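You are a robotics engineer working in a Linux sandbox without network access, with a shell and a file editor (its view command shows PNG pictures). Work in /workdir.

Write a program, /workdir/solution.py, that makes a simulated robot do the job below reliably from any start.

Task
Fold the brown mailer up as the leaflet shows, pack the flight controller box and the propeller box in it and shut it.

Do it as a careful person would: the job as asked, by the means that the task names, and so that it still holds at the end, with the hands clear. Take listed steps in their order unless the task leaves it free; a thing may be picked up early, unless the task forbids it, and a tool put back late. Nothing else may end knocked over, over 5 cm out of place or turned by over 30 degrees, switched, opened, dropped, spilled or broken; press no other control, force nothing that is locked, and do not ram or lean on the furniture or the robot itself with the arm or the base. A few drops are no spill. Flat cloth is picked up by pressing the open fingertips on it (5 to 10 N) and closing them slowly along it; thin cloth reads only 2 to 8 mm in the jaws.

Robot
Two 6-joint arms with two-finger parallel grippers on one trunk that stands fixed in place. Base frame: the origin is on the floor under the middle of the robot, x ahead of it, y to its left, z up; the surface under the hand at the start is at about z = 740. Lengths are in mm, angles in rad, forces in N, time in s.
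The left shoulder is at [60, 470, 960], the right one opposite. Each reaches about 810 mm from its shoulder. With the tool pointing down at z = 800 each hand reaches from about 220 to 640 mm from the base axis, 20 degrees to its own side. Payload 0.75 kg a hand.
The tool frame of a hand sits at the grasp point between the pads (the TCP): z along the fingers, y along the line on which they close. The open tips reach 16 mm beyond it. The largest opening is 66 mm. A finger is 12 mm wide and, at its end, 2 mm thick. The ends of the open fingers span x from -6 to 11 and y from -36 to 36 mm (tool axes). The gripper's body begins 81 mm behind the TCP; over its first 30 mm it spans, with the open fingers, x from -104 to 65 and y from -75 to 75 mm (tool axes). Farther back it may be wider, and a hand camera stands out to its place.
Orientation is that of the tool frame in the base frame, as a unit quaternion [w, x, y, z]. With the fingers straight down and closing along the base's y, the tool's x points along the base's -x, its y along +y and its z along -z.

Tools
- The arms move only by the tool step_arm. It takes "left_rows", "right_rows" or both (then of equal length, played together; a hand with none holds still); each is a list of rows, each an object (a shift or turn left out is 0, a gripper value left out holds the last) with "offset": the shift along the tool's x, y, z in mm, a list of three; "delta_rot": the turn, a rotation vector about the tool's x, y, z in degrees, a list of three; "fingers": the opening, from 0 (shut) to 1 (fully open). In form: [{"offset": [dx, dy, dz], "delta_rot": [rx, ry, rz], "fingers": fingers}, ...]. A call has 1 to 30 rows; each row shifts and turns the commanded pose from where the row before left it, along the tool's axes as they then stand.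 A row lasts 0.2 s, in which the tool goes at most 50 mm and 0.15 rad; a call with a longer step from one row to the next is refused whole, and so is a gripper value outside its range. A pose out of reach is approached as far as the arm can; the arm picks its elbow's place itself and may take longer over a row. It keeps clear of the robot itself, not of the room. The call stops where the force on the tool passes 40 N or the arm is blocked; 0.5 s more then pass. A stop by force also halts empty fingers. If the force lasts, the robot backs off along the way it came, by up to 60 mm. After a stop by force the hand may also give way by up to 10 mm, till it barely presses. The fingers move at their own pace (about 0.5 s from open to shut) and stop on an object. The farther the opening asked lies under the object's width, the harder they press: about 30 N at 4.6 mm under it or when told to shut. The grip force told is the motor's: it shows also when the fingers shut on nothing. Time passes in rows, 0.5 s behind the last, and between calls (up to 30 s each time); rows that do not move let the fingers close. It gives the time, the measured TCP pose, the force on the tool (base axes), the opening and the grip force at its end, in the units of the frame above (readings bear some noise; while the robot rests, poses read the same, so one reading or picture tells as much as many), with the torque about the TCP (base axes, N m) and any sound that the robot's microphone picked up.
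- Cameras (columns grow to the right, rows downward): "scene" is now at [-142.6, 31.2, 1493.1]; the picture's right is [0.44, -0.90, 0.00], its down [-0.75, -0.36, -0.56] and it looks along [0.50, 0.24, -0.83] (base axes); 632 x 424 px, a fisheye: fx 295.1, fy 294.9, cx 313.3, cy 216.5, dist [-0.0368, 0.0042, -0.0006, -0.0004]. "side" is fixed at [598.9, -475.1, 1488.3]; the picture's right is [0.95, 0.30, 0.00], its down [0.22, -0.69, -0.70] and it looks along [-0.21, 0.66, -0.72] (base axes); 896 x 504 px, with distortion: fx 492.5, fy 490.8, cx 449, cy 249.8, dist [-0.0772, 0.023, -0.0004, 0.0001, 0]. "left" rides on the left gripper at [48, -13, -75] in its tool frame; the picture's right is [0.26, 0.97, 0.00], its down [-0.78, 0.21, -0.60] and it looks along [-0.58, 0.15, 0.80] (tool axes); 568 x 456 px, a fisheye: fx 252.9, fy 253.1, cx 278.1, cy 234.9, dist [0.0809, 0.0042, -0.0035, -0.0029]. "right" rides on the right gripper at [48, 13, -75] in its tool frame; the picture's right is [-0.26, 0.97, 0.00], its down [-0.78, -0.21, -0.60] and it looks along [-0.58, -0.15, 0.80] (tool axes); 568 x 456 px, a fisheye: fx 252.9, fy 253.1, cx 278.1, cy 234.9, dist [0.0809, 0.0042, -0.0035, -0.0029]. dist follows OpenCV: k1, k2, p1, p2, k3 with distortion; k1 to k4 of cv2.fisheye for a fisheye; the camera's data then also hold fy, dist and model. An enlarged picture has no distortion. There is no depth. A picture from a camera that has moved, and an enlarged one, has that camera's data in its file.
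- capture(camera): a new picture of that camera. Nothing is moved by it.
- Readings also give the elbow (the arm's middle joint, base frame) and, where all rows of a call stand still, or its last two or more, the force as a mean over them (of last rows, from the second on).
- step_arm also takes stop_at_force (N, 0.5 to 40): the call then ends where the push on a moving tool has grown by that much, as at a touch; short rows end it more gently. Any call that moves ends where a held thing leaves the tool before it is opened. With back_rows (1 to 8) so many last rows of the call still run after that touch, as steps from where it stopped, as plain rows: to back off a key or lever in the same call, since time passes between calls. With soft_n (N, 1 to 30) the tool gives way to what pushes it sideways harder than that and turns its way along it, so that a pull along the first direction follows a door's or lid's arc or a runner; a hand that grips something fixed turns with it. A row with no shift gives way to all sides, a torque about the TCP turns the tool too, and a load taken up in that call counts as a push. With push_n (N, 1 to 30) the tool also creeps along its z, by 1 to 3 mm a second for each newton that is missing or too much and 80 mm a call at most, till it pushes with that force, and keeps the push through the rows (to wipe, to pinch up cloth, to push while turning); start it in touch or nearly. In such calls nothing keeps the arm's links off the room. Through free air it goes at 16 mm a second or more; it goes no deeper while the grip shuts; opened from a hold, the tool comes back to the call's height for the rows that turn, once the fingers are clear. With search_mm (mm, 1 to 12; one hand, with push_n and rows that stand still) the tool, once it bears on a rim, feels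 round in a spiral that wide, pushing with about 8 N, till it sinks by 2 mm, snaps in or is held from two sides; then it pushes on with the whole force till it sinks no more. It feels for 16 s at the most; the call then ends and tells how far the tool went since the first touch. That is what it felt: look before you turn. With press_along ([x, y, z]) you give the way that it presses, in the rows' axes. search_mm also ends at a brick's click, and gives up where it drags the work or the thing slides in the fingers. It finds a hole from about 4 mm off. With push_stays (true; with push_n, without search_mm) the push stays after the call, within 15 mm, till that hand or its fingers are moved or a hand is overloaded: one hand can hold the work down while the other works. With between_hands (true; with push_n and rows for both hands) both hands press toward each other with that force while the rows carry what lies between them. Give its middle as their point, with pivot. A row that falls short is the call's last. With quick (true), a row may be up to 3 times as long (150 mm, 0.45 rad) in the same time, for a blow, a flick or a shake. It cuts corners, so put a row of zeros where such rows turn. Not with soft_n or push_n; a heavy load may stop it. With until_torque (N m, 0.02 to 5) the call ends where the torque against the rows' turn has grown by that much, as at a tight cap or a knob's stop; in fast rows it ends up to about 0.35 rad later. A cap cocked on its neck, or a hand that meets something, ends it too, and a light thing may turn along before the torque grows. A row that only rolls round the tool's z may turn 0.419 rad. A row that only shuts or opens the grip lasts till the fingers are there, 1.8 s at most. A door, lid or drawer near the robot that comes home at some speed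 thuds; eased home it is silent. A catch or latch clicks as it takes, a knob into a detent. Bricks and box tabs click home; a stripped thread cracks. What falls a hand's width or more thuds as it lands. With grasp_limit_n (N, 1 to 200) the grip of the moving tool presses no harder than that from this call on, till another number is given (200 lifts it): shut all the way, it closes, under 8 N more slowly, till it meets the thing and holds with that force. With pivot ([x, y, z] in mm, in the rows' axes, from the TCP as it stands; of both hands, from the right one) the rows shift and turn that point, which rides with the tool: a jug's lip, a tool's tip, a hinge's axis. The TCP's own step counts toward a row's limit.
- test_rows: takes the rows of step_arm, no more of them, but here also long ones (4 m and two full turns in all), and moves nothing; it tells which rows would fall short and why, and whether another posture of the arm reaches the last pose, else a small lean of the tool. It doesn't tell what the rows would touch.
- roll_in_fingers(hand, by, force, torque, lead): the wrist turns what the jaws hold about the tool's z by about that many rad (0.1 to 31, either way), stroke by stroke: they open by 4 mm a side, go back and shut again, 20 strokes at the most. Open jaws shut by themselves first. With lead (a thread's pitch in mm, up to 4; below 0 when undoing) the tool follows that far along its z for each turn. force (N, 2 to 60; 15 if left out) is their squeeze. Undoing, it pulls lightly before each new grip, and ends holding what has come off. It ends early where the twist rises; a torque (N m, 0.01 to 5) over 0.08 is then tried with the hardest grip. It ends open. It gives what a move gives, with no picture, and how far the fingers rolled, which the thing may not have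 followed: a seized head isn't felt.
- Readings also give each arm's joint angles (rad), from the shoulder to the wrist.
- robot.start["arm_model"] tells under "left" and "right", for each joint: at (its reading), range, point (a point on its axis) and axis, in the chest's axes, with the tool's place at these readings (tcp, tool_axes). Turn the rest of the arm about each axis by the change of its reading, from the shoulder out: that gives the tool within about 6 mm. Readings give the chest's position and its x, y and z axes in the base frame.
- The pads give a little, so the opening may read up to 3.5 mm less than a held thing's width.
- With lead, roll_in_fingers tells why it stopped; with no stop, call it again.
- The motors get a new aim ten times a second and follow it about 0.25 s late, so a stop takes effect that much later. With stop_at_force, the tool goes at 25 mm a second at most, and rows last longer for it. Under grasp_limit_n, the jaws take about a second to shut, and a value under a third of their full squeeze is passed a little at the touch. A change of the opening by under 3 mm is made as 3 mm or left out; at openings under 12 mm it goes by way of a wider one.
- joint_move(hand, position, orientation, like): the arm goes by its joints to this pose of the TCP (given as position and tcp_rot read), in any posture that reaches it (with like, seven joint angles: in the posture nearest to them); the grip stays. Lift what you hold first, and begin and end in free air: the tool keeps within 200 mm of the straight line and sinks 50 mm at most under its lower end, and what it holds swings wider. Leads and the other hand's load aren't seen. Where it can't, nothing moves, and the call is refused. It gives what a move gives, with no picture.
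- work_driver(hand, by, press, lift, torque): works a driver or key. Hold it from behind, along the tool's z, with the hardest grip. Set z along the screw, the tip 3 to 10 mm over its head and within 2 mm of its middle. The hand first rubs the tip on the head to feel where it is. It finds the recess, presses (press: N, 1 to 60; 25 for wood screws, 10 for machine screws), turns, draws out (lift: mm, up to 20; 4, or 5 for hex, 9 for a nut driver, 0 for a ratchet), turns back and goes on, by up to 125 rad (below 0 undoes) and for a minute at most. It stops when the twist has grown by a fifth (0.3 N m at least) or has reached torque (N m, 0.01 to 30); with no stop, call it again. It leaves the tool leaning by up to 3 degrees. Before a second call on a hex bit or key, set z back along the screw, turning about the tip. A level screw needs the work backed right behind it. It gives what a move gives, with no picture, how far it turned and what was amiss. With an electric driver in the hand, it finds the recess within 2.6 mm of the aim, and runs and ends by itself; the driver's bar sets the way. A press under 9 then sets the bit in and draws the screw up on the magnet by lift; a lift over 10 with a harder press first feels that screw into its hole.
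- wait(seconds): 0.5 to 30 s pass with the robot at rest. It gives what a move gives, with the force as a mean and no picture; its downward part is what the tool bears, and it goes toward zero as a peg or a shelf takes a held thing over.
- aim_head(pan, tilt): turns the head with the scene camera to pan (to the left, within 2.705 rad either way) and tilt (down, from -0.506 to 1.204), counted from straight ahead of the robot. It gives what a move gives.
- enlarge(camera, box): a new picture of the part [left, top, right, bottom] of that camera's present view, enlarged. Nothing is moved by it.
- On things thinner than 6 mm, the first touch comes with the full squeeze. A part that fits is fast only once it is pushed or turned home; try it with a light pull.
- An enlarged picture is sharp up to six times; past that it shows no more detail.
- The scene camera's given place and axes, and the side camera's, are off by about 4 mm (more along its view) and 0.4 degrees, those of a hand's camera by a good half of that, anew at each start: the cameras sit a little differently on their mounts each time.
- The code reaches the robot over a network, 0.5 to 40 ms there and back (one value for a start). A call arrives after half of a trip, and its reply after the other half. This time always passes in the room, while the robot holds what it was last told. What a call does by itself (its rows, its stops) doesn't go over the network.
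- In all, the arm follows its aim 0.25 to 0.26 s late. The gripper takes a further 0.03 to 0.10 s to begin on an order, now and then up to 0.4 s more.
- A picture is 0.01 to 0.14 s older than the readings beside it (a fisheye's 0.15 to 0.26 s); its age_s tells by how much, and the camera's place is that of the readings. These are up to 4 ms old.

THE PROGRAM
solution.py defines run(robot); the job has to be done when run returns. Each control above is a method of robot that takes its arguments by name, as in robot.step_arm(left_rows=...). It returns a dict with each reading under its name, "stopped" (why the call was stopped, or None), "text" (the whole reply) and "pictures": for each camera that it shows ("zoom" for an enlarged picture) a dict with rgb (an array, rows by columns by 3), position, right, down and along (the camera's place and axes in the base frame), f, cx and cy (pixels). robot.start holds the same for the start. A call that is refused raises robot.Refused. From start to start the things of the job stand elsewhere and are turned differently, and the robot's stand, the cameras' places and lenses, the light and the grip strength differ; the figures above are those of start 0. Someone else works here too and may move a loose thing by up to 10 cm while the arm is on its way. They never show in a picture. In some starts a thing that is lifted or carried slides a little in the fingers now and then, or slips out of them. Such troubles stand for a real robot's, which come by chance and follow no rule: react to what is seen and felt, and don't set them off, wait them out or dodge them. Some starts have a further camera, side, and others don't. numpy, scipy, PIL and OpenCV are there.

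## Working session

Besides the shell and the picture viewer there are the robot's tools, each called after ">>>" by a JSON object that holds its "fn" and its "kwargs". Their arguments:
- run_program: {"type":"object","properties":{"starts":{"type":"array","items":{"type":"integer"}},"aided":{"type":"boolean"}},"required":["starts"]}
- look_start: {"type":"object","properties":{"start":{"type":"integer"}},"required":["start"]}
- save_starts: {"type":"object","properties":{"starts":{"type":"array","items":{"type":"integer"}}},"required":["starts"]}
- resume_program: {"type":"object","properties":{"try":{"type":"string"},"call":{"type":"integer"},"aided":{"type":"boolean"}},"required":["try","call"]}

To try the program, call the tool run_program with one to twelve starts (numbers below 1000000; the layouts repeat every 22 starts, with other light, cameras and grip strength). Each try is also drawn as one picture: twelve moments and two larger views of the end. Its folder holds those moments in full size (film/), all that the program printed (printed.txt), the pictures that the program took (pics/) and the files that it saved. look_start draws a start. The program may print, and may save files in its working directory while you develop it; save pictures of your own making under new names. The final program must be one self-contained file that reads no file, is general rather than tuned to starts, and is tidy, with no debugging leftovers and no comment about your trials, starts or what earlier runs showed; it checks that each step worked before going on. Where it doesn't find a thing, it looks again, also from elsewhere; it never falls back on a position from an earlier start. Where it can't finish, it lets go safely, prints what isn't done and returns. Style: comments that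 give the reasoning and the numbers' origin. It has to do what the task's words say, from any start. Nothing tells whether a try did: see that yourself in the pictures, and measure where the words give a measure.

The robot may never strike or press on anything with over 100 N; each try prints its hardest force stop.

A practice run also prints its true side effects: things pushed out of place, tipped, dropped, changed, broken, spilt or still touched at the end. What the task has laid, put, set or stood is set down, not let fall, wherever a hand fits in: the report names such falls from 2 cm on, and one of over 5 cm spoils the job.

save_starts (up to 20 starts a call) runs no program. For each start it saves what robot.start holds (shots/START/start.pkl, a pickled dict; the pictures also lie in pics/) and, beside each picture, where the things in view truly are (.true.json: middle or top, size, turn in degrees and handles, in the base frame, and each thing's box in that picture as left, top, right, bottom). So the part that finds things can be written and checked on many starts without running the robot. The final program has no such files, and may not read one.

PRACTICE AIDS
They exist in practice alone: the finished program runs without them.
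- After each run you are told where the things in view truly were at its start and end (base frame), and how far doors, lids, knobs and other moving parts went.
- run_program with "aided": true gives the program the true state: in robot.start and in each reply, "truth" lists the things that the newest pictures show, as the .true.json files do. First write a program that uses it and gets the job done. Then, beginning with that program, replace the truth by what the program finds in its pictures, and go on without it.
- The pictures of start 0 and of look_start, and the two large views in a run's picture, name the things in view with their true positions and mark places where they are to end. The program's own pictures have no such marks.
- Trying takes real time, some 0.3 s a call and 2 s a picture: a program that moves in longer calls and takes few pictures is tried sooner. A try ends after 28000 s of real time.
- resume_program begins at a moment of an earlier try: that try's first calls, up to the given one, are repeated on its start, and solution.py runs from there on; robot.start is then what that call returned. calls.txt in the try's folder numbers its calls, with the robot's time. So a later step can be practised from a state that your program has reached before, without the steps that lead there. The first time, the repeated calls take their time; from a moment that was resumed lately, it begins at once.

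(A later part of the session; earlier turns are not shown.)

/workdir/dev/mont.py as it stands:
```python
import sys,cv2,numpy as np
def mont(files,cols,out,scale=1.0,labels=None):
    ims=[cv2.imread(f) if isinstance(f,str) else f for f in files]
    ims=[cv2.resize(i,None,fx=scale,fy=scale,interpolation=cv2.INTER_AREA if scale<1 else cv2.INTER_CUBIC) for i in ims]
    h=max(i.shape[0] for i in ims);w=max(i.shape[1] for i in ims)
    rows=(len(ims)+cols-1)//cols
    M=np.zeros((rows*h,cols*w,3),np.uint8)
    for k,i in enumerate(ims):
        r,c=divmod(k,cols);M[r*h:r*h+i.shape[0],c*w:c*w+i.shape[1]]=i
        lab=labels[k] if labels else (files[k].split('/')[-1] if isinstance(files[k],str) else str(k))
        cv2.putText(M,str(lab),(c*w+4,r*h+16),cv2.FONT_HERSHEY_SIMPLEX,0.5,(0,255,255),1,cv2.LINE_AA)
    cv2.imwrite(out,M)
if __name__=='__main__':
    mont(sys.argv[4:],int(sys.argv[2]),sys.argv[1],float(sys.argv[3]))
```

>>> {"fn": "run_program", "kwargs": {"starts": [0]}}

```text
start 0: the program ran to its end; ended at 3 s after 10 calls; force stops 0; side effects: none; picture: runs/004_start0/film.png
truly, at the start (base frame, mm): brown mailer middle [330.0, 68.0, 741.0], turned -88.0 degrees; flight controller box middle [538.0, -115.0, 749.0], turned 69.0 degrees; brown mailer inside top [334.0, 69.0, 743.0], turned -88.0 degrees; propeller box middle [361.0, 431.0, 749.0], turned -167.0 degrees; brown mailer right front ear middle [248.0, -50.0, 741.0], turned to -0.0 degrees (shut 90.0, open 0.0); brown mailer left inner wall middle [321.0, 262.0, 741.0], turned to 0.0 degrees (shut 90.0, open 0.0); brown mailer right outer wall middle [335.0, -56.0, 741.0], turned to -0.0 degrees (shut 90.0, open 0.0); brown mailer left wall top middle [323.0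, 228.0, 741.0], turned to 0.0 degrees (shut 90.0, open 0.0); brown mailer right wall top middle [336.0, -91.0, 741.0], turned to 0.0 degrees (shut 90.0, open 0.0); brown mailer left outer wall middle [324.0, 193.0, 741.0], turned to -0.0 degrees (shut 90.0, open 0.0); brown mailer left back ear middle [411.0, 187.0, 741.0], turned to 0.0 degrees (shut 90.0, open 0.0); brown mailer right inner wall middle [338.0, -126.0, 741.0], turned to 0.0 degrees (shut 90.0, open 0.0); brown mailer front wall middle [242.0, 65.0, 741.0], turned to -0.0 degrees (shut 90.0, open 0.0); brown mailer right back ear middle [421.0, -43.0, 741.0], turned to 0.0 degrees (shut 90.0, open 0.0); brown mailer left front ear middle [238.0, 179.0, 741.0], turned to -0.0 degrees (shut 90.0, open 0.0); brown mailer left lid wing middle [500.0, 181.0, 741.0], turned to 0.0 degrees (shut 90.0, open 0.0)
truly, at the end (base frame, mm): brown mailer middle [330.0, 68.0, 741.0], turned -88.0 degrees; flight controller box middle [538.0, -115.0, 749.0], turned 69.0 degrees; brown mailer inside top [334.0, 69.0, 743.0], turned -88.0 degrees; propeller box middle [361.0, 431.0, 749.0], turned -167.0 degrees; small blue pack middle [298.0, -243.0, 749.0], turned -88.0 degrees; small red pack middle [298.0, -295.0, 749.0], turned -87.0 degrees; small white pack middle [378.0, -243.0, 749.0], turned -86.0 degrees; small white pack middle [298.0, -347.0, 749.0], turned -94.0 degrees; small blue pack middle [378.0, -295.0, 749.0], turned -92.0 degrees; small red pack middle [378.0, -347.0, 749.0], turned -93.0 degrees; brown mailer right inner wall middle [338.0, -126.0, 741.0], turned to 0.0 degrees (shut 90.0, open 0.0); brown mailer left inner wall middle [321.0, 262.0, 741.0], turned to 0.0 degrees (shut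 90.0, open 0.0); brown mailer right wall top middle [336.0, -91.0, 741.0], turned to 0.0 degrees (shut 90.0, open 0.0); brown mailer left wall top middle [323.0, 228.0, 741.0], turned to 0.0 degrees (shut 90.0, open 0.0); brown mailer right outer wall middle [335.0, -56.0, 741.0], turned to -0.0 degrees (shut 90.0, open 0.0); brown mailer right front ear middle [248.0, -50.0, 741.0], turned to -0.0 degrees (shut 90.0, open 0.0)
truly, parts that move: brown mailer right front ear turns from 90 (shut) to 0 (open) degrees: -0 at the start, -0 to -0 on the way, -0 at the end; brown mailer left inner wall turns from 90 (shut) to 0 (open) degrees: 0 at the start, 0 to 0 on the way, 0 at the end; brown mailer right outer wall turns from 90 (shut) to 0 (open) degrees: -0 at the start, -0 to -0 on the way, -0 at the end; brown mailer left wall top turns from 90 (shut) to 0 (open) degrees: 0 at the start, 0 to 0 on the way, 0 at the end; brown mailer right wall top turns from 90 (shut) to 0 (open) degrees: 0 at the start, 0 to 0 on the way, 0 at the end; brown mailer left outer wall turns from 90 (shut) to 0 (open) degrees: -0 at the start, -0 to -0 on the way, -0 at the end; brown mailer left back ear turns from 90 (shut) to 0 (open) degrees: 0 at the start, 0 to 0 on the way, 0 at the end; brown mailer right inner wall turns from 90 (shut) to 0 (open) degrees: 0 at the start, 0 to 0 on the way, 0 at the end
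time_s: 1.6
left_position: [315.6, 409.4, 1067.4]
left_tcp_rot: [-0.008, 0.0, 1.0, 0.002]
left_contact_force: [2.7, -0.6, 3.0]
left_wrist_torque: [-0.05, -0.03, 0.06]
left_finger_gap: 65.9
left_finger_force: 0.1
left_joint angles: [0.234, -0.307, 0.0, 1.868, 0.0, 1.599, 0.232]
left_elbow: [27.2, 478.0, 1264.1]
right_position: [286.1, -241.4, 1066.6]
right_tcp_rot: [-0.009, -0.002, 1.0, -0.008]
right_contact_force: [2.7, 3.1, 1.8]
right_wrist_torque: [-0.02, 0.08, -0.09]
right_finger_gap: 65.9
right_finger_force: 0.0
right_joint angles: [0.789, -0.11, 0.0, 1.677, 0.003, 1.599, 0.784]
right_elbow: [78.0, -451.0, 1265.0]
left joints allow a turn about the tool's z of: [3.142, -2.793]
right joints allow a turn about the tool's z of: [2.269, -3.84]
chest position: [-0.0, 0.0, 959.9]
chest axes: [[1.0, 0.0, 0.0], [0.0, 1.0, 0.0], [0.0, 0.0, 1.0]]
head pan, tilt: [0.452, 0.981]
307.6719033286013 231.57656393689635
```

```bash
cd /workdir; ls runs/004_start0/pics; cd runs/004_start0/pics; python3 /workdir/dev/mont.py /workdir/view/a.png 2 1.3 005_zoom.png 007_zoom.png 006_zoom.png 008_zoom.png; python3 /workdir/dev/mont.py /workdir/view/b.png 2 1.0 009_zoom.png 010_zoom.png 004_zoom.png
```

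```text
000_left.json
000_left.png
000_right.json
000_right.png
000_scene.json
000_scene.png
000_side.json
000_side.png
003_scene.json
003_scene.png
004_zoom.json
004_zoom.png
005_zoom.json
005_zoom.png
006_zoom.json
006_zoom.png
007_zoom.json
007_zoom.png
008_zoom.json
008_zoom.png
009_zoom.json
009_zoom.png
010_zoom.json
010_zoom.png
```

View /workdir/view/a.png

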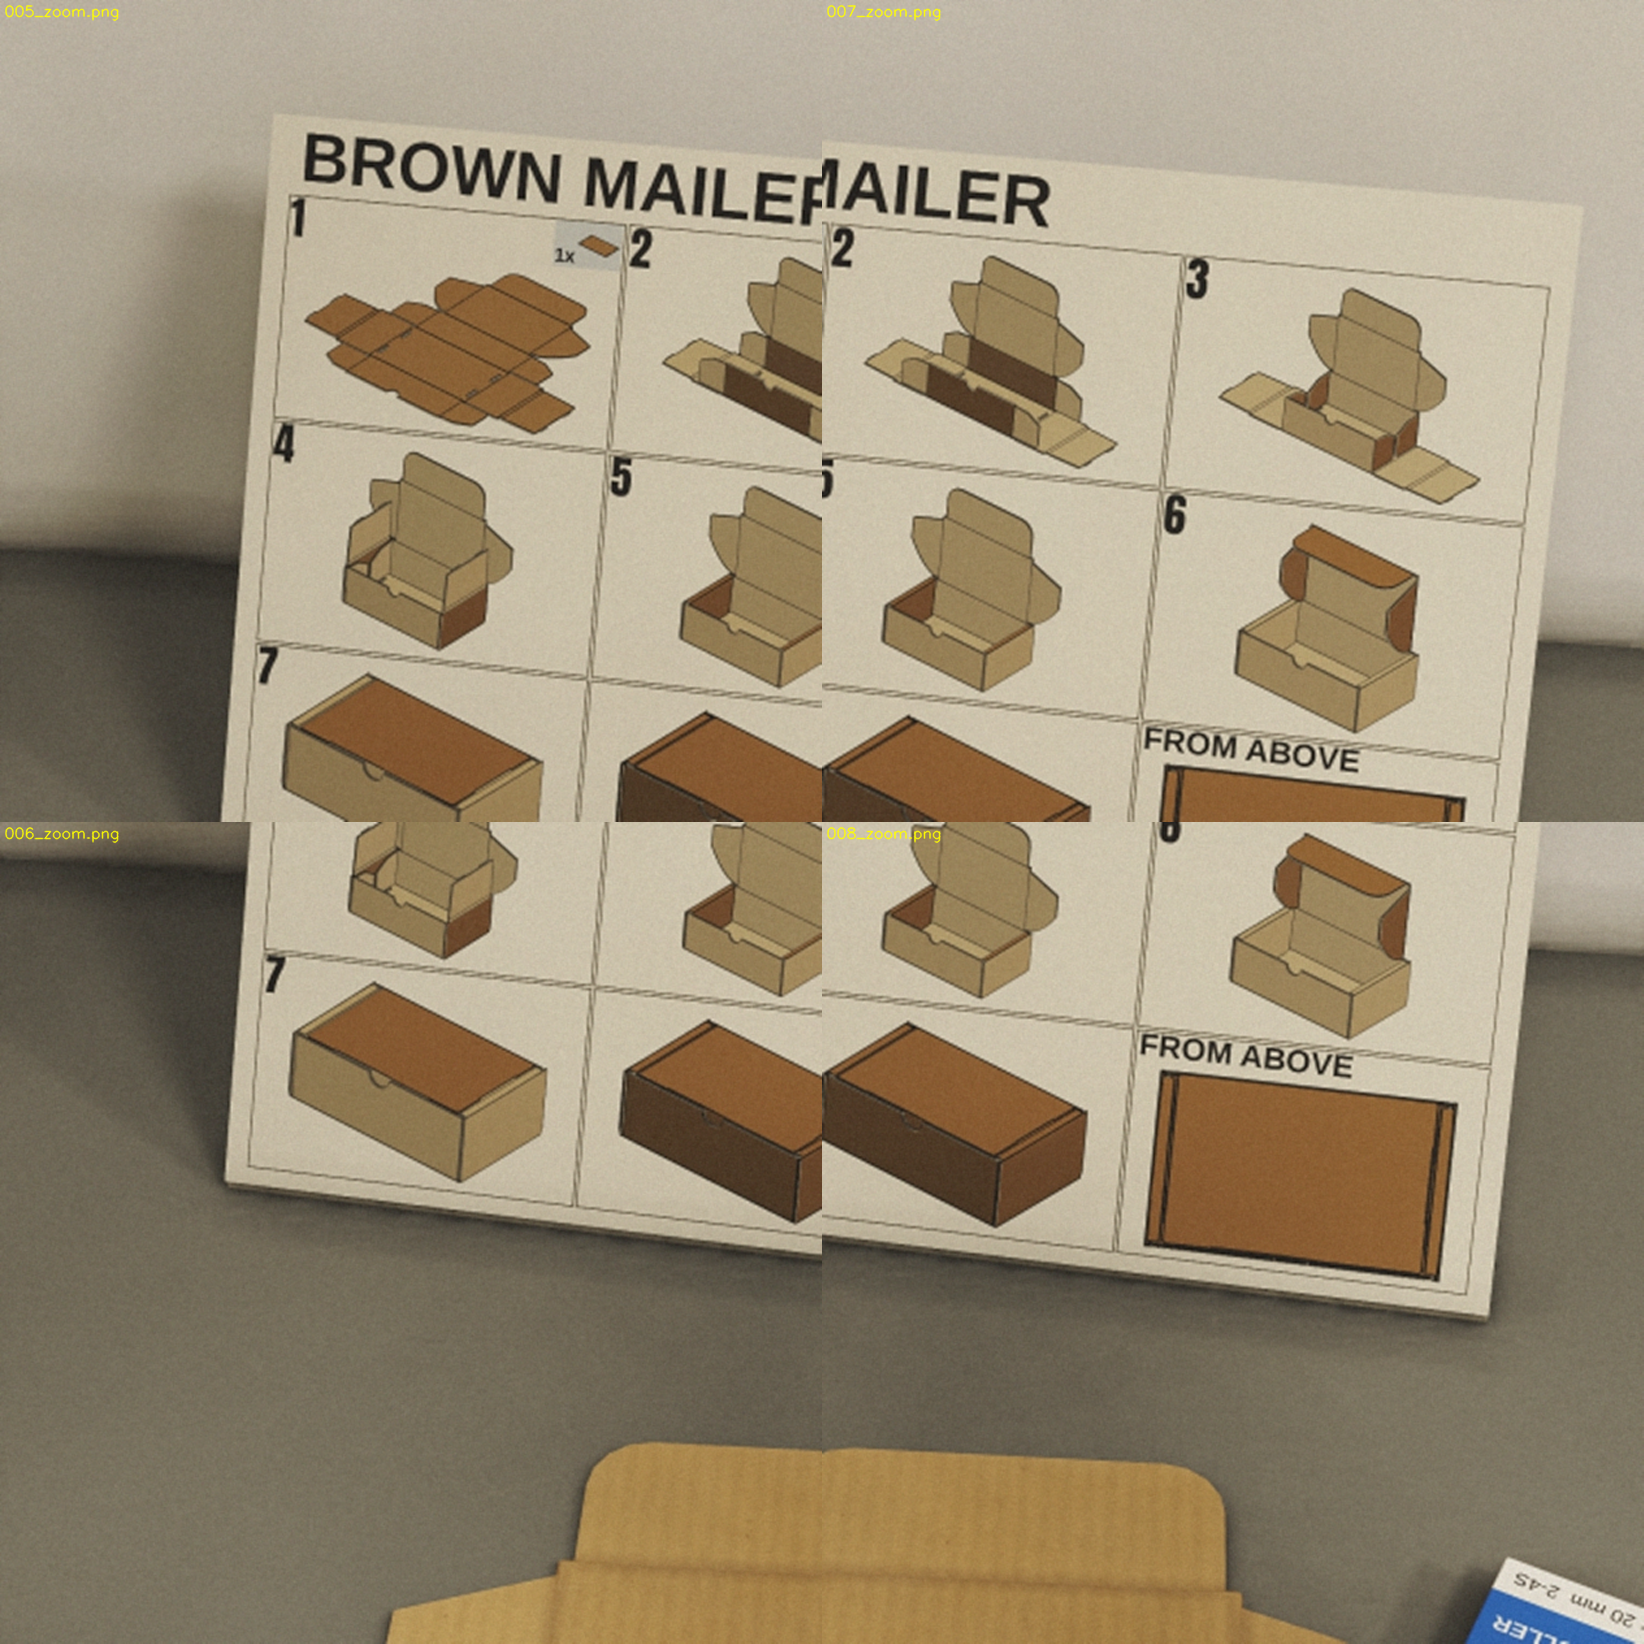

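View /workdir/view/b.png

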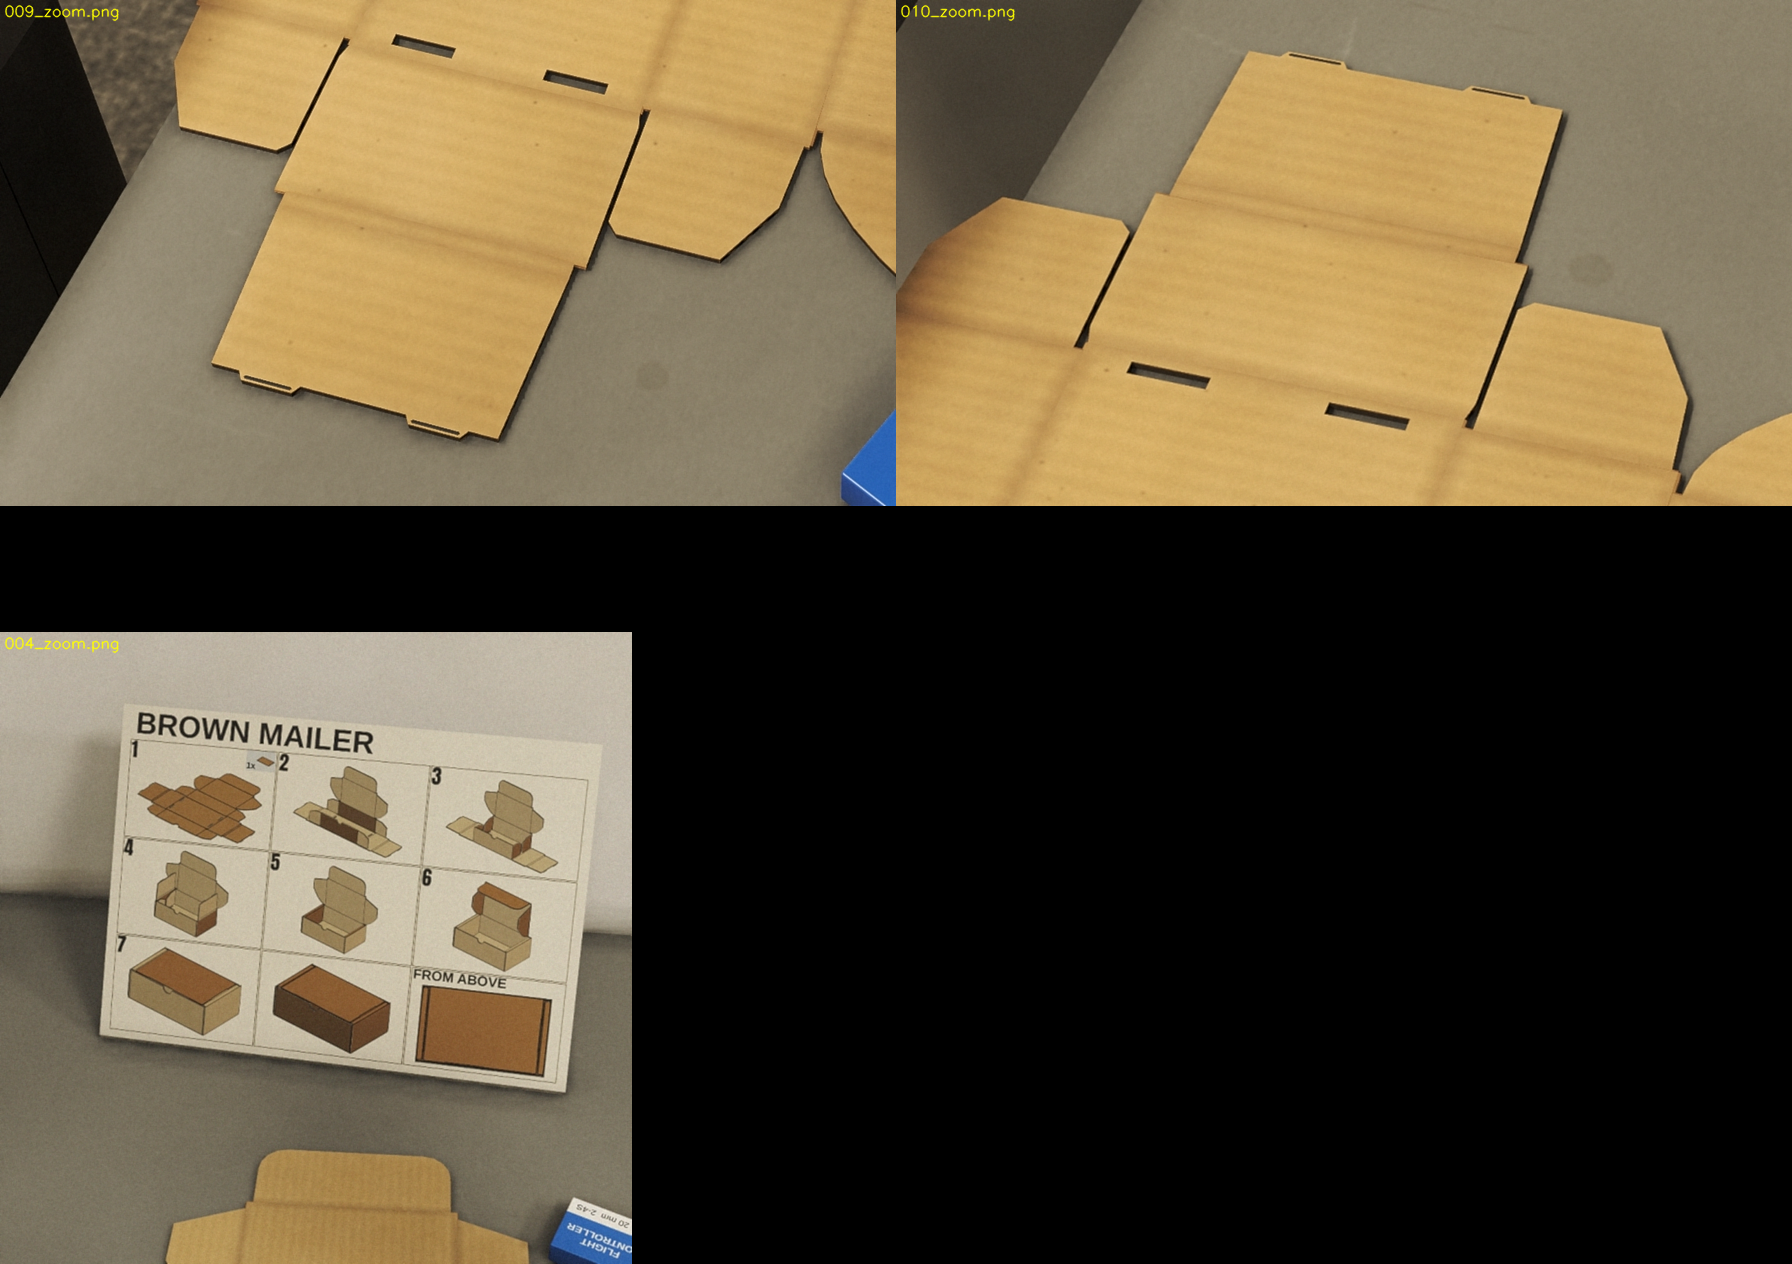

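```bash
cd /workdir; cat > dev/geo0.py <<'E'
import json,pickle,numpy as np,collections,cv2
acc=collections.defaultdict(list)
poses={}
for s in range(24):
    th={}
    for c in ['scene','side','left','right']:
        d=json.load(open(f'/workdir/shots/{s}/pics/000_{c}.true.json'))
        for t in d['things']: th[t['name']]=t
    m=th['brown mailer'];c=np.array(m['centre'])
    # refine yaw from left/right inner walls etc
    a=np.radians(m['yaw'])
    R=np.array([[np.cos(a),-np.sin(a),0],[np.sin(a),np.cos(a),0],[0,0,1]])
    poses[s]=(c,m['yaw'])
    for n,t in th.items():
        if 'moves' in t:
            acc[n].append(np.r_[R.T@(np.array(t['centre'])-c),R.T@(np.array(t['pivot'])-c),R.T@np.array(t['axis']),t['shut_open'],R.T@(np.array(t.get('handles',[c])[0])-c)])
        if n=='brown mailer inside': acc[n].append(R.T@(np.array(t['top'])-c))
np.set_printoptions(precision=1,suppress=True,linewidth=200)
for n in sorted(acc): print(f'{n:35s}',len(acc[n]),np.mean(acc[n],0))
E
python3 dev/geo0.py
cat > dev/cam.py <<'E'
import numpy as np,cv2,json
def load(path):
    p=json.load(open(path.replace('.png','.json')))
    p={k:(np.array(v) if isinstance(v,list) else v) for k,v in p.items()}
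    p['rgb']=cv2.imread(path)[:,:,::-1].copy()
    return p
def project(p,X):
    d=np.asarray(X,float)-p['position']
    x,y,z=d@p['right'],d@p['down'],d@p['along']
    fy=p.get('fy',p['f'])
    if p.get('model')=='fisheye':
        r=np.hypot(x,y);th=np.arctan2(r,z);k=p['dist'];t2=th*th
        s=th*(1+t2*(k[0]+t2*(k[1]+t2*(k[2]+t2*k[3]))))/np.maximum(r,1e-9)
        u,v=x*s,y*s
    else:
        z=np.maximum(z,1e-3);u,v=x/z,y/z
        if 'dist' in p:
            k1,k2,p1,p2,k3=p['dist'];r2=u*u+v*v;g=1+r2*(k1+r2*(k2+r2*k3))
            u,v=u*g+2*p1*u*v+p2*(r2+2*u*u),v*g+p1*(r2+2*v*v)+2*p2*u*v
    return np.stack([p['cx']+p['f']*u,p['cy']+fy*v],-1)
def ortho(p,c,yaw,xr,yr,z,res):
    xs=np.arange(xr[0],xr[1],res);ys=np.arange(yr[1],yr[0],-res)
    X,Y=np.meshgrid(xs,ys);a=np.radians(yaw)
    P=np.stack([c[0]+np.cos(a)*X-np.sin(a)*Y,c[1]+np.sin(a)*X+np.cos(a)*Y,np.full_like(X,z,dtype=float)],-1)
    uv=project(p,P).astype(np.float32)
    return cv2.remap(p['rgb'],uv[...,0],uv[...,1],cv2.INTER_CUBIC)
E
python3 - <<'E'
import sys;sys.path.insert(0,'/workdir/dev')
from cam import *
p=load('/workdir/runs/003_start0/pics/009_zoom.png')
res=1/3
im=ortho(p,[330,68],-87.7,(-250,250),(-140,310),743,res)[:,:,::-1].copy()
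for x in range(-250,251,50):
    cv2.line(im,(int((x+250)/res),0),(int((x+250)/res),im.shape[0]),(255,0,0),1);cv2.putText(im,str(x),(int((x+250)/res)+2,12),0,0.4,(255,255,255))
for y in range(-100,301,50):
    cv2.line(im,(0,int((310-y)/res)),(im.shape[1],int((310-y)/res)),(255,0,0),1);cv2.putText(im,str(y),(2,int((310-y)/res)-2),0,0.4,(255,255,255))
cv2.imwrite('/workdir/view/a.png',im)
E
```

```text
brown mailer back wall              16 [-0.1 87.9  0.  -0.  56.4  0.   1.   0.   0.  90.   0.   0.   0.   0. ]
brown mailer front wall             22 [  0.2 -87.7   0.    0.1 -56.5   0.   -1.   -0.    0.   90.    0.    0.    0.    0. ]
brown mailer inside                 24 [-0.1  3.9  2. ]
brown mailer left back ear          18 [-115.1   86.6    0.   -89.9   88.6    0.    -0.     1.     0.    90.     0.  -134.5   82.7    0. ]
brown mailer left front ear         18 [-114.9  -87.     0.1  -89.8  -89.1    0.1   -0.     1.     0.    90.     0.  -134.3  -83.     0. ]
brown mailer left inner wall        21 [-194.1   -0.2    0.  -163.1   -0.1    0.    -0.     1.     0.    90.     0.  -217.5   -0.2    0. ]
brown mailer left lid wing          13 [-105.5  174.6    0.   -82.4  172.5    0.    -0.     1.     0.    90.     0.  -128.4  185.9    0. ]
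brown mailer left outer wall        18 [-124.9   -0.1    0.   -93.3   -0.     0.    -0.     1.     0.    90.     0.     0.     0.     0. ]
brown mailer left wall top          19 [-159.9   -0.3    0.  -156.4   -0.2    0.    -0.     1.     0.    90.     0.     0.     0.     0. ]
brown mailer lid                    10 [ -0.  174.4   0.1  -0.  119.4   0.    1.    0.    0.   90.    0.    0.    0.    0. ]
brown mailer right back ear         17 [114.9  86.6   0.   89.9  88.7   0.    0.   -1.    0.   90.    0.  134.3  82.7   0. ]
brown mailer right front ear        23 [115.  -86.7   0.   90.  -88.8   0.    0.   -1.    0.   90.    0.  134.4 -82.7   0. ]
brown mailer right inner wall       20 [194.2   0.    0.1 163.1   0.    0.1   0.   -1.    0.   90.    0.  217.3   0.1   0.1]
brown mailer right lid wing         8 [105.  175.    0.1  81.9 172.8   0.1   0.   -1.    0.   90.    0.  127.7 186.3   0.1]
brown mailer right outer wall       22 [125.1  -0.    0.   93.4  -0.    0.    0.   -1.    0.   90.    0.    0.    0.    0. ]
brown mailer right wall top         22 [159.8  -0.2   0.  156.3  -0.2   0.    0.   -1.    0.   90.    0.    0.    0.    0. ]
brown mailer tuck flap              4 [ -1.6 257.2   0.   -1.4 228.8   0.    1.    0.    0.   90.    0.   -1.9 277.    0. ]
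```

View /workdir/view/a.png

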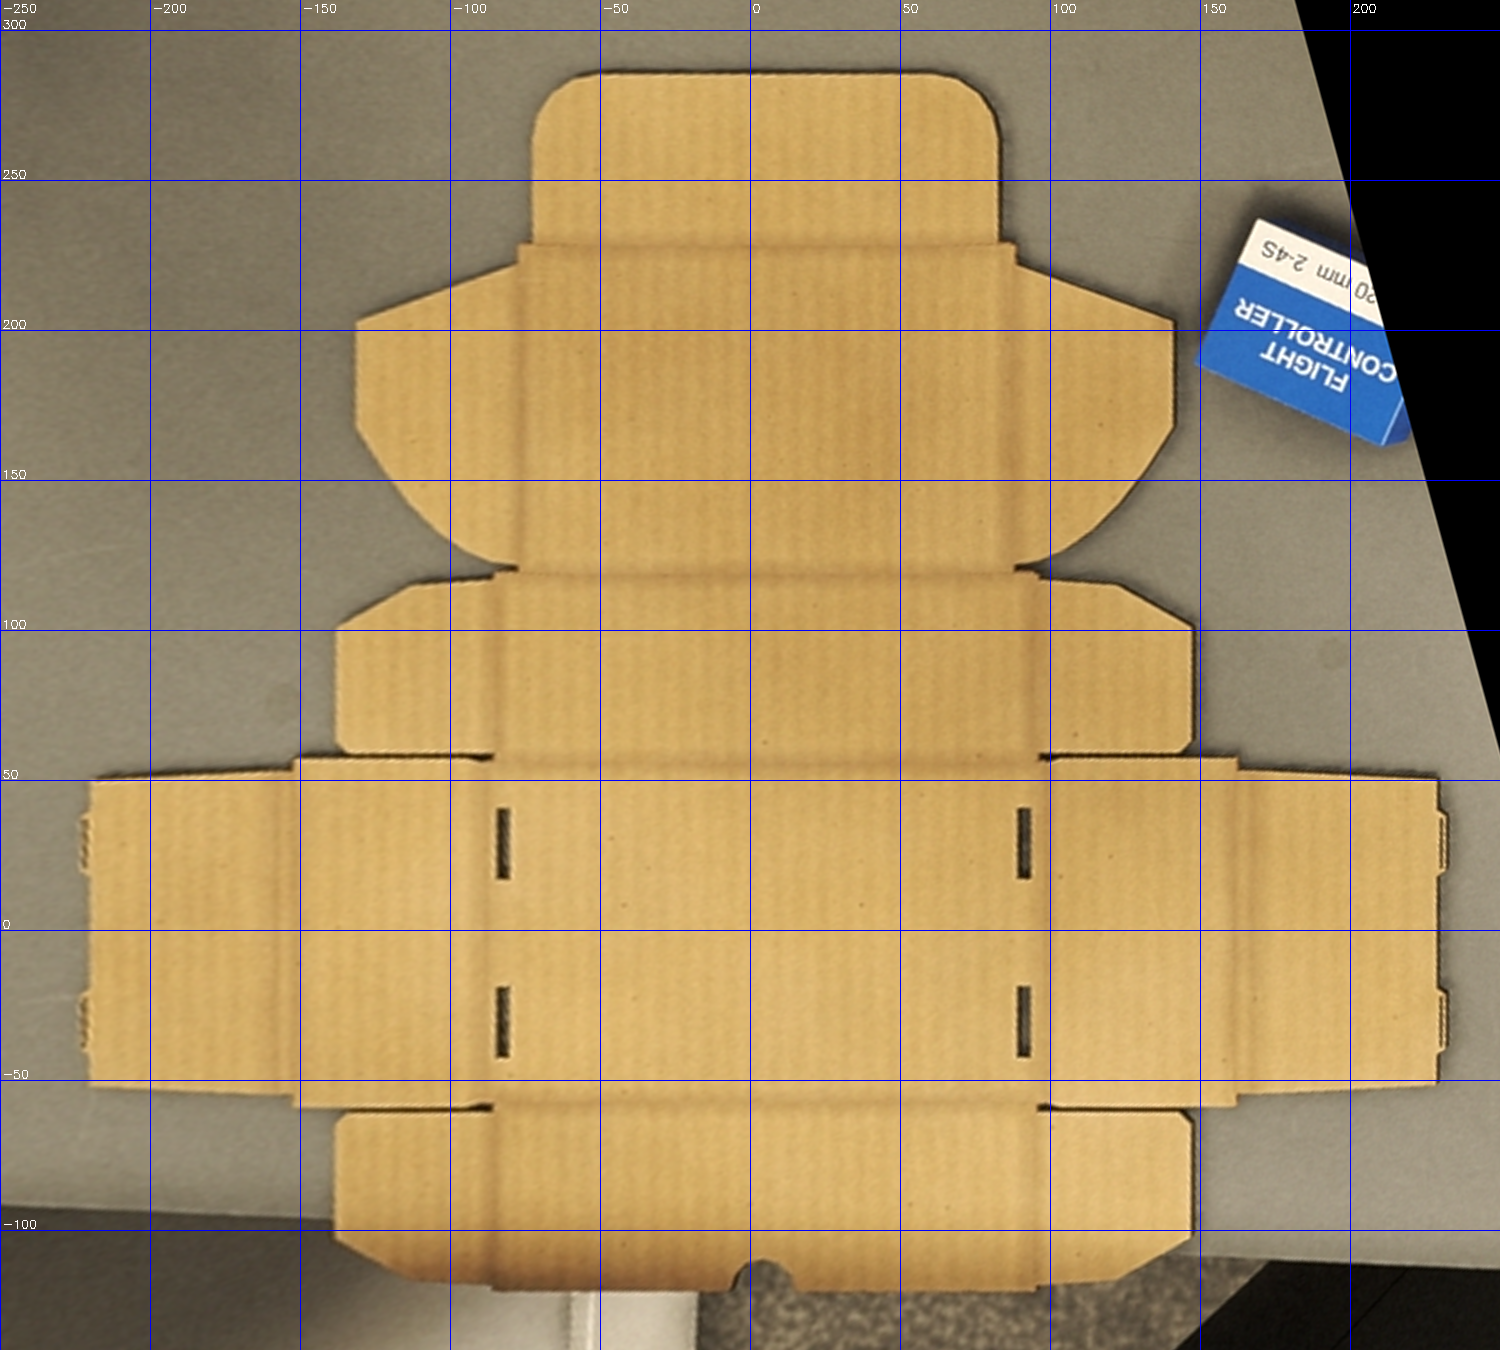

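```bash
cd /workdir
cat > solution.py <<'E'
import numpy as np, cv2
from scipy.spatial.transform import Rotation as Rot
def q2R(q): return Rot.from_quat([q[1],q[2],q[3],q[0]]).as_matrix()
def run(robot):
    np.set_printoptions(precision=1,suppress=True)
    st=robot.start
    cmd={h:[np.array(st[h+'_position']),q2R(st[h+'_tcp_rot'])] for h in ('left','right')}
    def go(h,p,R,f=None,speed=25):
        p0,R0=cmd[h];rv=Rot.from_matrix(R0.T@R).as_rotvec()
        n=int(max(1,np.ceil(np.linalg.norm(p-p0)/speed),np.ceil(np.linalg.norm(rv)/0.14)))
        rows=[];Rk=R0
        for k in range(n):
            row={'offset':(Rk.T@(np.array(p)-p0)/n).tolist(),'delta_rot':np.degrees(rv/n).tolist()}
            if f is not None: row['fingers']=f
            rows.append(row);Rk=Rk@Rot.from_rotvec(rv/n).as_matrix()
        r=robot.step_arm(**{h+'_rows':rows})
        cmd[h]=[np.array(p,float),R]
        print(h,'cmd',np.array(p),'err',np.array(r[h+'_position'])-p,'rot',np.degrees(Rot.from_matrix(q2R(r[h+'_tcp_rot'])@R.T).as_rotvec()),'F',r[h+'_contact_force'],r['stopped'],list(r['pictures']))
        return r
    D=np.diag([-1.,1,-1])
    Z=lambda a:Rot.from_euler('z',a,degrees=True).as_matrix()
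    go('right',[300,-300,1000],D)
    r=go('left',[350,250,1000],D)
    print(robot.test_rows(left_rows=[{'offset':[0,0,10]}])['text'])
    print(robot.test_rows(left_rows=[{'offset':[-700,0,10]}]))
    for k in range(3): go('left',[350,250,1000],D)
    for k in range(4): go('left',[350+2*(k+1),250,1000],D)
    for k in range(4): go('left',[358,250,1000-2*(k+1)],D)
    for k in range(4): go('left',[358,250-2*(k+1),992],D)
    # side views from the scene camera
    robot.aim_head(pan=0,tilt=0.7)
    sc=robot.capture(camera='scene')['pictures']['scene']
    def zoom(X,half):
        p=sc;d=np.array(X)-p['position']; c=np.array([d@p['right'],d@p['down'],d@p['along']])
        th=np.arctan2(np.hypot(c[0],c[1]),c[2]); k=th/np.hypot(c[0],c[1])
        u,v=p['cx']+p['f']*k*c[0],p['cy']+p['f']*k*c[1]
        return robot.enlarge(camera='scene',box=[int(u-half),int(v-half),int(u+half),int(v+half)])
    Y=lambda a:Rot.from_euler('y',a,degrees=True).as_matrix()
    P=np.array([300,60,1050.])
    for f in (1,0):
        for a in (0,90,180) if f else (180,90,0):
            R=Y(45)@Z(-a)@D
            r=go('left',P,R,f)
            go('left',P,R,f)
            zoom(P-R[:,2]*70,75)
            zoom(P-R[:,2]*15,38)
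    r=robot.capture(camera='left')
    print(r.keys())
E
```

```text
(no output)
```

>>> {"fn": "run_program", "kwargs": {"starts": [0]}}

```text
start 0: the program ran to its end; ended at 36 s after 46 calls; force stops 0; side effects: none; picture: runs/005_start0/film.png
truly, at the start (base frame, mm): brown mailer middle [330.0, 68.0, 741.0], turned -88.0 degrees; flight controller box middle [538.0, -115.0, 749.0], turned 69.0 degrees; brown mailer inside top [334.0, 69.0, 743.0], turned -88.0 degrees; propeller box middle [361.0, 431.0, 749.0], turned -167.0 degrees; brown mailer right front ear middle [248.0, -50.0, 741.0], turned to -0.0 degrees (shut 90.0, open 0.0); brown mailer left inner wall middle [321.0, 262.0, 741.0], turned to 0.0 degrees (shut 90.0, open 0.0); brown mailer right outer wall middle [335.0, -56.0, 741.0], turned to -0.0 degrees (shut 90.0, open 0.0); brown mailer left wall top middle [323.0, 228.0, 741.0], turned to 0.0 degrees (shut 90.0, open 0.0); brown mailer right wall top middle [336.0, -91.0, 741.0], turned to 0.0 degrees (shut 90.0, open 0.0); brown mailer left outer wall middle [324.0, 193.0, 741.0], turned to -0.0 degrees (shut 90.0, open 0.0); brown mailer left back ear middle [411.0, 187.0, 741.0], turned to 0.0 degrees (shut 90.0, open 0.0); brown mailer right inner wall middle [338.0, -126.0, 741.0], turned to 0.0 degrees (shut 90.0, open 0.0); brown mailer front wall middle [242.0, 65.0, 741.0], turned to -0.0 degrees (shut 90.0, open 0.0); brown mailer right back ear middle [421.0, -43.0, 741.0], turned to 0.0 degrees (shut 90.0, open 0.0); brown mailer left front ear middle [238.0, 179.0, 741.0], turned to -0.0 degrees (shut 90.0, open 0.0); brown mailer left lid wing middle [500.0, 181.0, 741.0], turned to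 0.0 degrees (shut 90.0, open 0.0)
truly, at the end (base frame, mm): brown mailer middle [330.0, 68.0, 741.0], turned -88.0 degrees; flight controller box middle [538.0, -115.0, 749.0], turned 69.0 degrees; brown mailer inside top [334.0, 69.0, 743.0], turned -88.0 degrees; propeller box middle [361.0, 431.0, 749.0], turned -167.0 degrees; small red pack middle [298.0, -295.0, 749.0], turned -87.0 degrees; small white pack middle [298.0, -347.0, 749.0], turned -94.0 degrees; small blue pack middle [298.0, -243.0, 749.0], turned -88.0 degrees; small blue pack middle [378.0, -295.0, 749.0], turned -92.0 degrees; small red pack middle [378.0, -347.0, 749.0], turned -93.0 degrees; small white pack middle [378.0, -243.0, 749.0], turned -86.0 degrees; brown mailer front wall middle [242.0, 65.0, 741.0], turned to -0.0 degrees (shut 90.0, open 0.0); brown mailer right inner wall middle [338.0, -126.0, 741.0], turned to 0.0 degrees (shut 90.0, open 0.0); brown mailer back wall middle [418.0, 72.0, 741.0], turned to -0.0 degrees (shut 90.0, open 0.0); brown mailer left outer wall middle [324.0, 193.0, 741.0], turned to -0.0 degrees (shut 90.0, open 0.0); brown mailer left front ear middle [238.0, 179.0, 741.0], turned to -0.0 degrees (shut 90.0, open 0.0); pack caddy middle [501.0, -295.0, 745.0], turned -90.0 degrees
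truly, parts that move: brown mailer right front ear turns from 90 (shut) to 0 (open) degrees: -0 at the start, -0 to -0 on the way, -0 at the end; brown mailer left inner wall turns from 90 (shut) to 0 (open) degrees: 0 at the start, 0 to 0 on the way, 0 at the end; brown mailer right outer wall turns from 90 (shut) to 0 (open) degrees: -0 at the start, -0 to -0 on the way, -0 at the end; brown mailer left wall top turns from 90 (shut) to 0 (open) degrees: 0 at the start, 0 to 0 on the way, 0 at the end; brown mailer right wall top turns from 90 (shut) to 0 (open) degrees: 0 at the start, 0 to 0 on the way, 0 at the end; brown mailer left outer wall turns from 90 (shut) to 0 (open) degrees: -0 at the start, -0 to -0 on the way, -0 at the end; brown mailer left back ear turns from 90 (shut) to 0 (open) degrees: 0 at the start, 0 to 0 on the way, 0 at the end; brown mailer right inner wall turns from 90 (shut) to 0 (open) degrees: 0 at the start, 0 to 0 on the way, 0 at the end
00] err [ 1.3 -0.3  0.9] rot [0.2 0.  0.2] F [2.7, -1.4, 0.8] None []
left cmd [ 350  250 1000] err [ 1.2 -0.3  0.8] rot [0.2 0.  0.2] F [3.0, -1.7, 0.5] None []
left cmd [ 352  250 1000] err [-0.8 -0.3  0.8] rot [0.2 0.  0.2] F [-0.2, -0.2, -1.1] None []
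left cmd [ 354  250 1000] err [-2.9 -0.2  0.8] rot [0.2 0.  0.2] F [-3.2, 2.2, -1.5] None []
left cmd [ 356  250 1000] err [-3.7 -0.9  0.4] rot [0.3 0.1 0.1] F [-3.6, 3.8, -2.6] None []
left cmd [ 358  250 1000] err [-3.8 -1.2  0.2] rot [0.3 0.1 0.1] F [-3.6, 1.8, -2.1] None []
left cmd [358 250 998] err [-2.8 -1.5  2.2] rot [ 0.1 -0.1  0.1] F [-1.1, -0.4, -0.6] None []
left cmd [358 250 996] err [-1.2 -2.   4.2] rot [-0.2 -0.6  0. ] F [0.0, -1.3, 2.2] None []
left cmd [358 250 994] err [-0.1 -2.4  4.9] rot [-0.2 -0.6  0. ] F [0.4, -0.1, 2.1] None []
left cmd [358 250 992] err [ 0.3 -2.5  4.9] rot [-0.2 -0.7  0. ] F [0.4, -0.5, 2.2] None []
left cmd [358 248 992] err [ 0.3 -0.6  3.7] rot [-0.2 -0.5  0. ] F [0.0, -0.1, 1.9] None []
left cmd [358 246 992] err [0.2 1.3 3.2] rot [-0.1 -0.5  0. ] F [-1.3, 1.8, 1.4] None []
left cmd [358 244 992] err [0.2 3.1 1.6] rot [ 0.  -0.3  0.2] F [-2.7, 2.4, 0.1] None []
left cmd [358 242 992] err [-0.5  4.1 -0.2] rot [0.2 0.  0.2] F [-3.6, 2.8, -1.8] None []
left cmd [ 300.   60. 1050.] err [ 7.2 21.1 -5.8] rot [ 0.3 -5.   0.6] F [-6.8, 7.2, -3.6] None []
left cmd [ 300.   60. 1050.] err [ 7.1 20.9 -5.6] rot [ 0.3 -5.   0.5] F [-6.6, 7.7, -3.2] None []
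left cmd [ 300.   60. 1050.] err [ 7.7 19.7 -6.6] rot [ 0.7 -4.8  0.8] F [-3.6, 3.7, -1.0] None []
left cmd [ 300.   60. 1050.] err [ 7.7 19.6 -6.6] rot [ 0.5 -4.8  0.7] F [-3.1, 3.0, -0.4] None []
left cmd [ 300.   60. 1050.] err [ 7.6 19.9 -8.1] rot [ 1.  -4.6  0.8] F [-6.5, 6.9, -2.2] None []
left cmd [ 300.   60. 1050.] err [ 7.6 19.8 -8. ] rot [ 0.9 -4.6  0.7] F [-6.9, 5.7, -2.4] None []
left cmd [ 300.   60. 1050.] err [ 8.  18.8 -8.4] rot [ 0.5 -4.8  0.7] F [0.1, 0.3, 1.1] None []
left cmd [ 300.   60. 1050.] err [ 7.9 18.8 -8.4] rot [ 0.5 -4.8  0.7] F [1.0, -0.3, 0.2] None []
left cmd [ 300.   60. 1050.] err [ 7.9 18.5 -7.6] rot [-0.2 -4.9  0.2] F [3.1, -2.2, 1.1] None []
left cmd [ 300.   60. 1050.] err [ 7.8 18.5 -7.6] rot [ 0.  -4.9  0.3] F [2.1, -1.8, 0.5] None []
left cmd [ 300.   60. 1050.] err [ 7.5 18.6 -7.8] rot [ 0.  -4.8  0. ] F [-3.0, 4.0, -1.4] None []
left cmd [ 300.   60. 1050.] err [ 7.5 18.6 -7.8] rot [ 0.  -4.8  0.1] F [-2.9, 3.6, -1.7] None []
dict_keys(['stopped', 'text', 'taken', 'pictures'])
```

```bash
cd /workdir/runs/005_start0; head -12 printed.txt; ls pics | grep zoom.png | tr '\n' ' '; cd pics; python3 /workdir/dev/mont.py /workdir/view/a.png 4 0.75 $(ls *zoom.png)
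```

```text
right cmd [ 300 -300 1000] err [ 0.3  2.3 -0.9] rot [ 0.3  0.5 -0.1] F [3.6, 2.4, 1.2] None []
left cmd [ 350  250 1000] err [ 1.6 -0.5  1.8] rot [0.2 0.  0.2] F [3.2, -1.8, 1.4] None []
every row is in reach
{'stopped': None, 'text': 'left hand would fall short: row 1 (row 1: the arm is stretched; short by 481.0 mm and 0.0 rad; no clear posture reaches the last pose from here)', 'left hand would fall short': 'row 1 (row 1: the arm is stretched; short by 481.0 mm and 0.0 rad; no clear posture reaches the last pose from here)', 'pictures': {}}
left cmd [ 350  250 1000] err [ 1.4 -0.3  1. ] rot [0.2 0.  0.2] F [2.4, -1.3, 1.3] None []
left cmd [ 350  250 1000] err [ 1.3 -0.3  0.9] rot [0.2 0.  0.2] F [2.7, -1.4, 0.8] None []
left cmd [ 350  250 1000] err [ 1.2 -0.3  0.8] rot [0.2 0.  0.2] F [3.0, -1.7, 0.5] None []
left cmd [ 352  250 1000] err [-0.8 -0.3  0.8] rot [0.2 0.  0.2] F [-0.2, -0.2, -1.1] None []
left cmd [ 354  250 1000] err [-2.9 -0.2  0.8] rot [0.2 0.  0.2] F [-3.2, 2.2, -1.5] None []
left cmd [ 356  250 1000] err [-3.7 -0.9  0.4] rot [0.3 0.1 0.1] F [-3.6, 3.8, -2.6] None []
left cmd [ 358  250 1000] err [-3.8 -1.2  0.2] rot [0.3 0.1 0.1] F [-3.6, 1.8, -2.1] None []
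left cmd [358 250 998] err [-2.8 -1.5  2.2] rot [ 0.1 -0.1  0.1] F [-1.1, -0.4, -0.6] None []
027_zoom.png 028_zoom.png 032_zoom.png 033_zoom.png 036_zoom.png 037_zoom.png 041_zoom.png 042_zoom.png 045_zoom.png 046_zoom.png 050_zoom.png 051_zoom.png 
```

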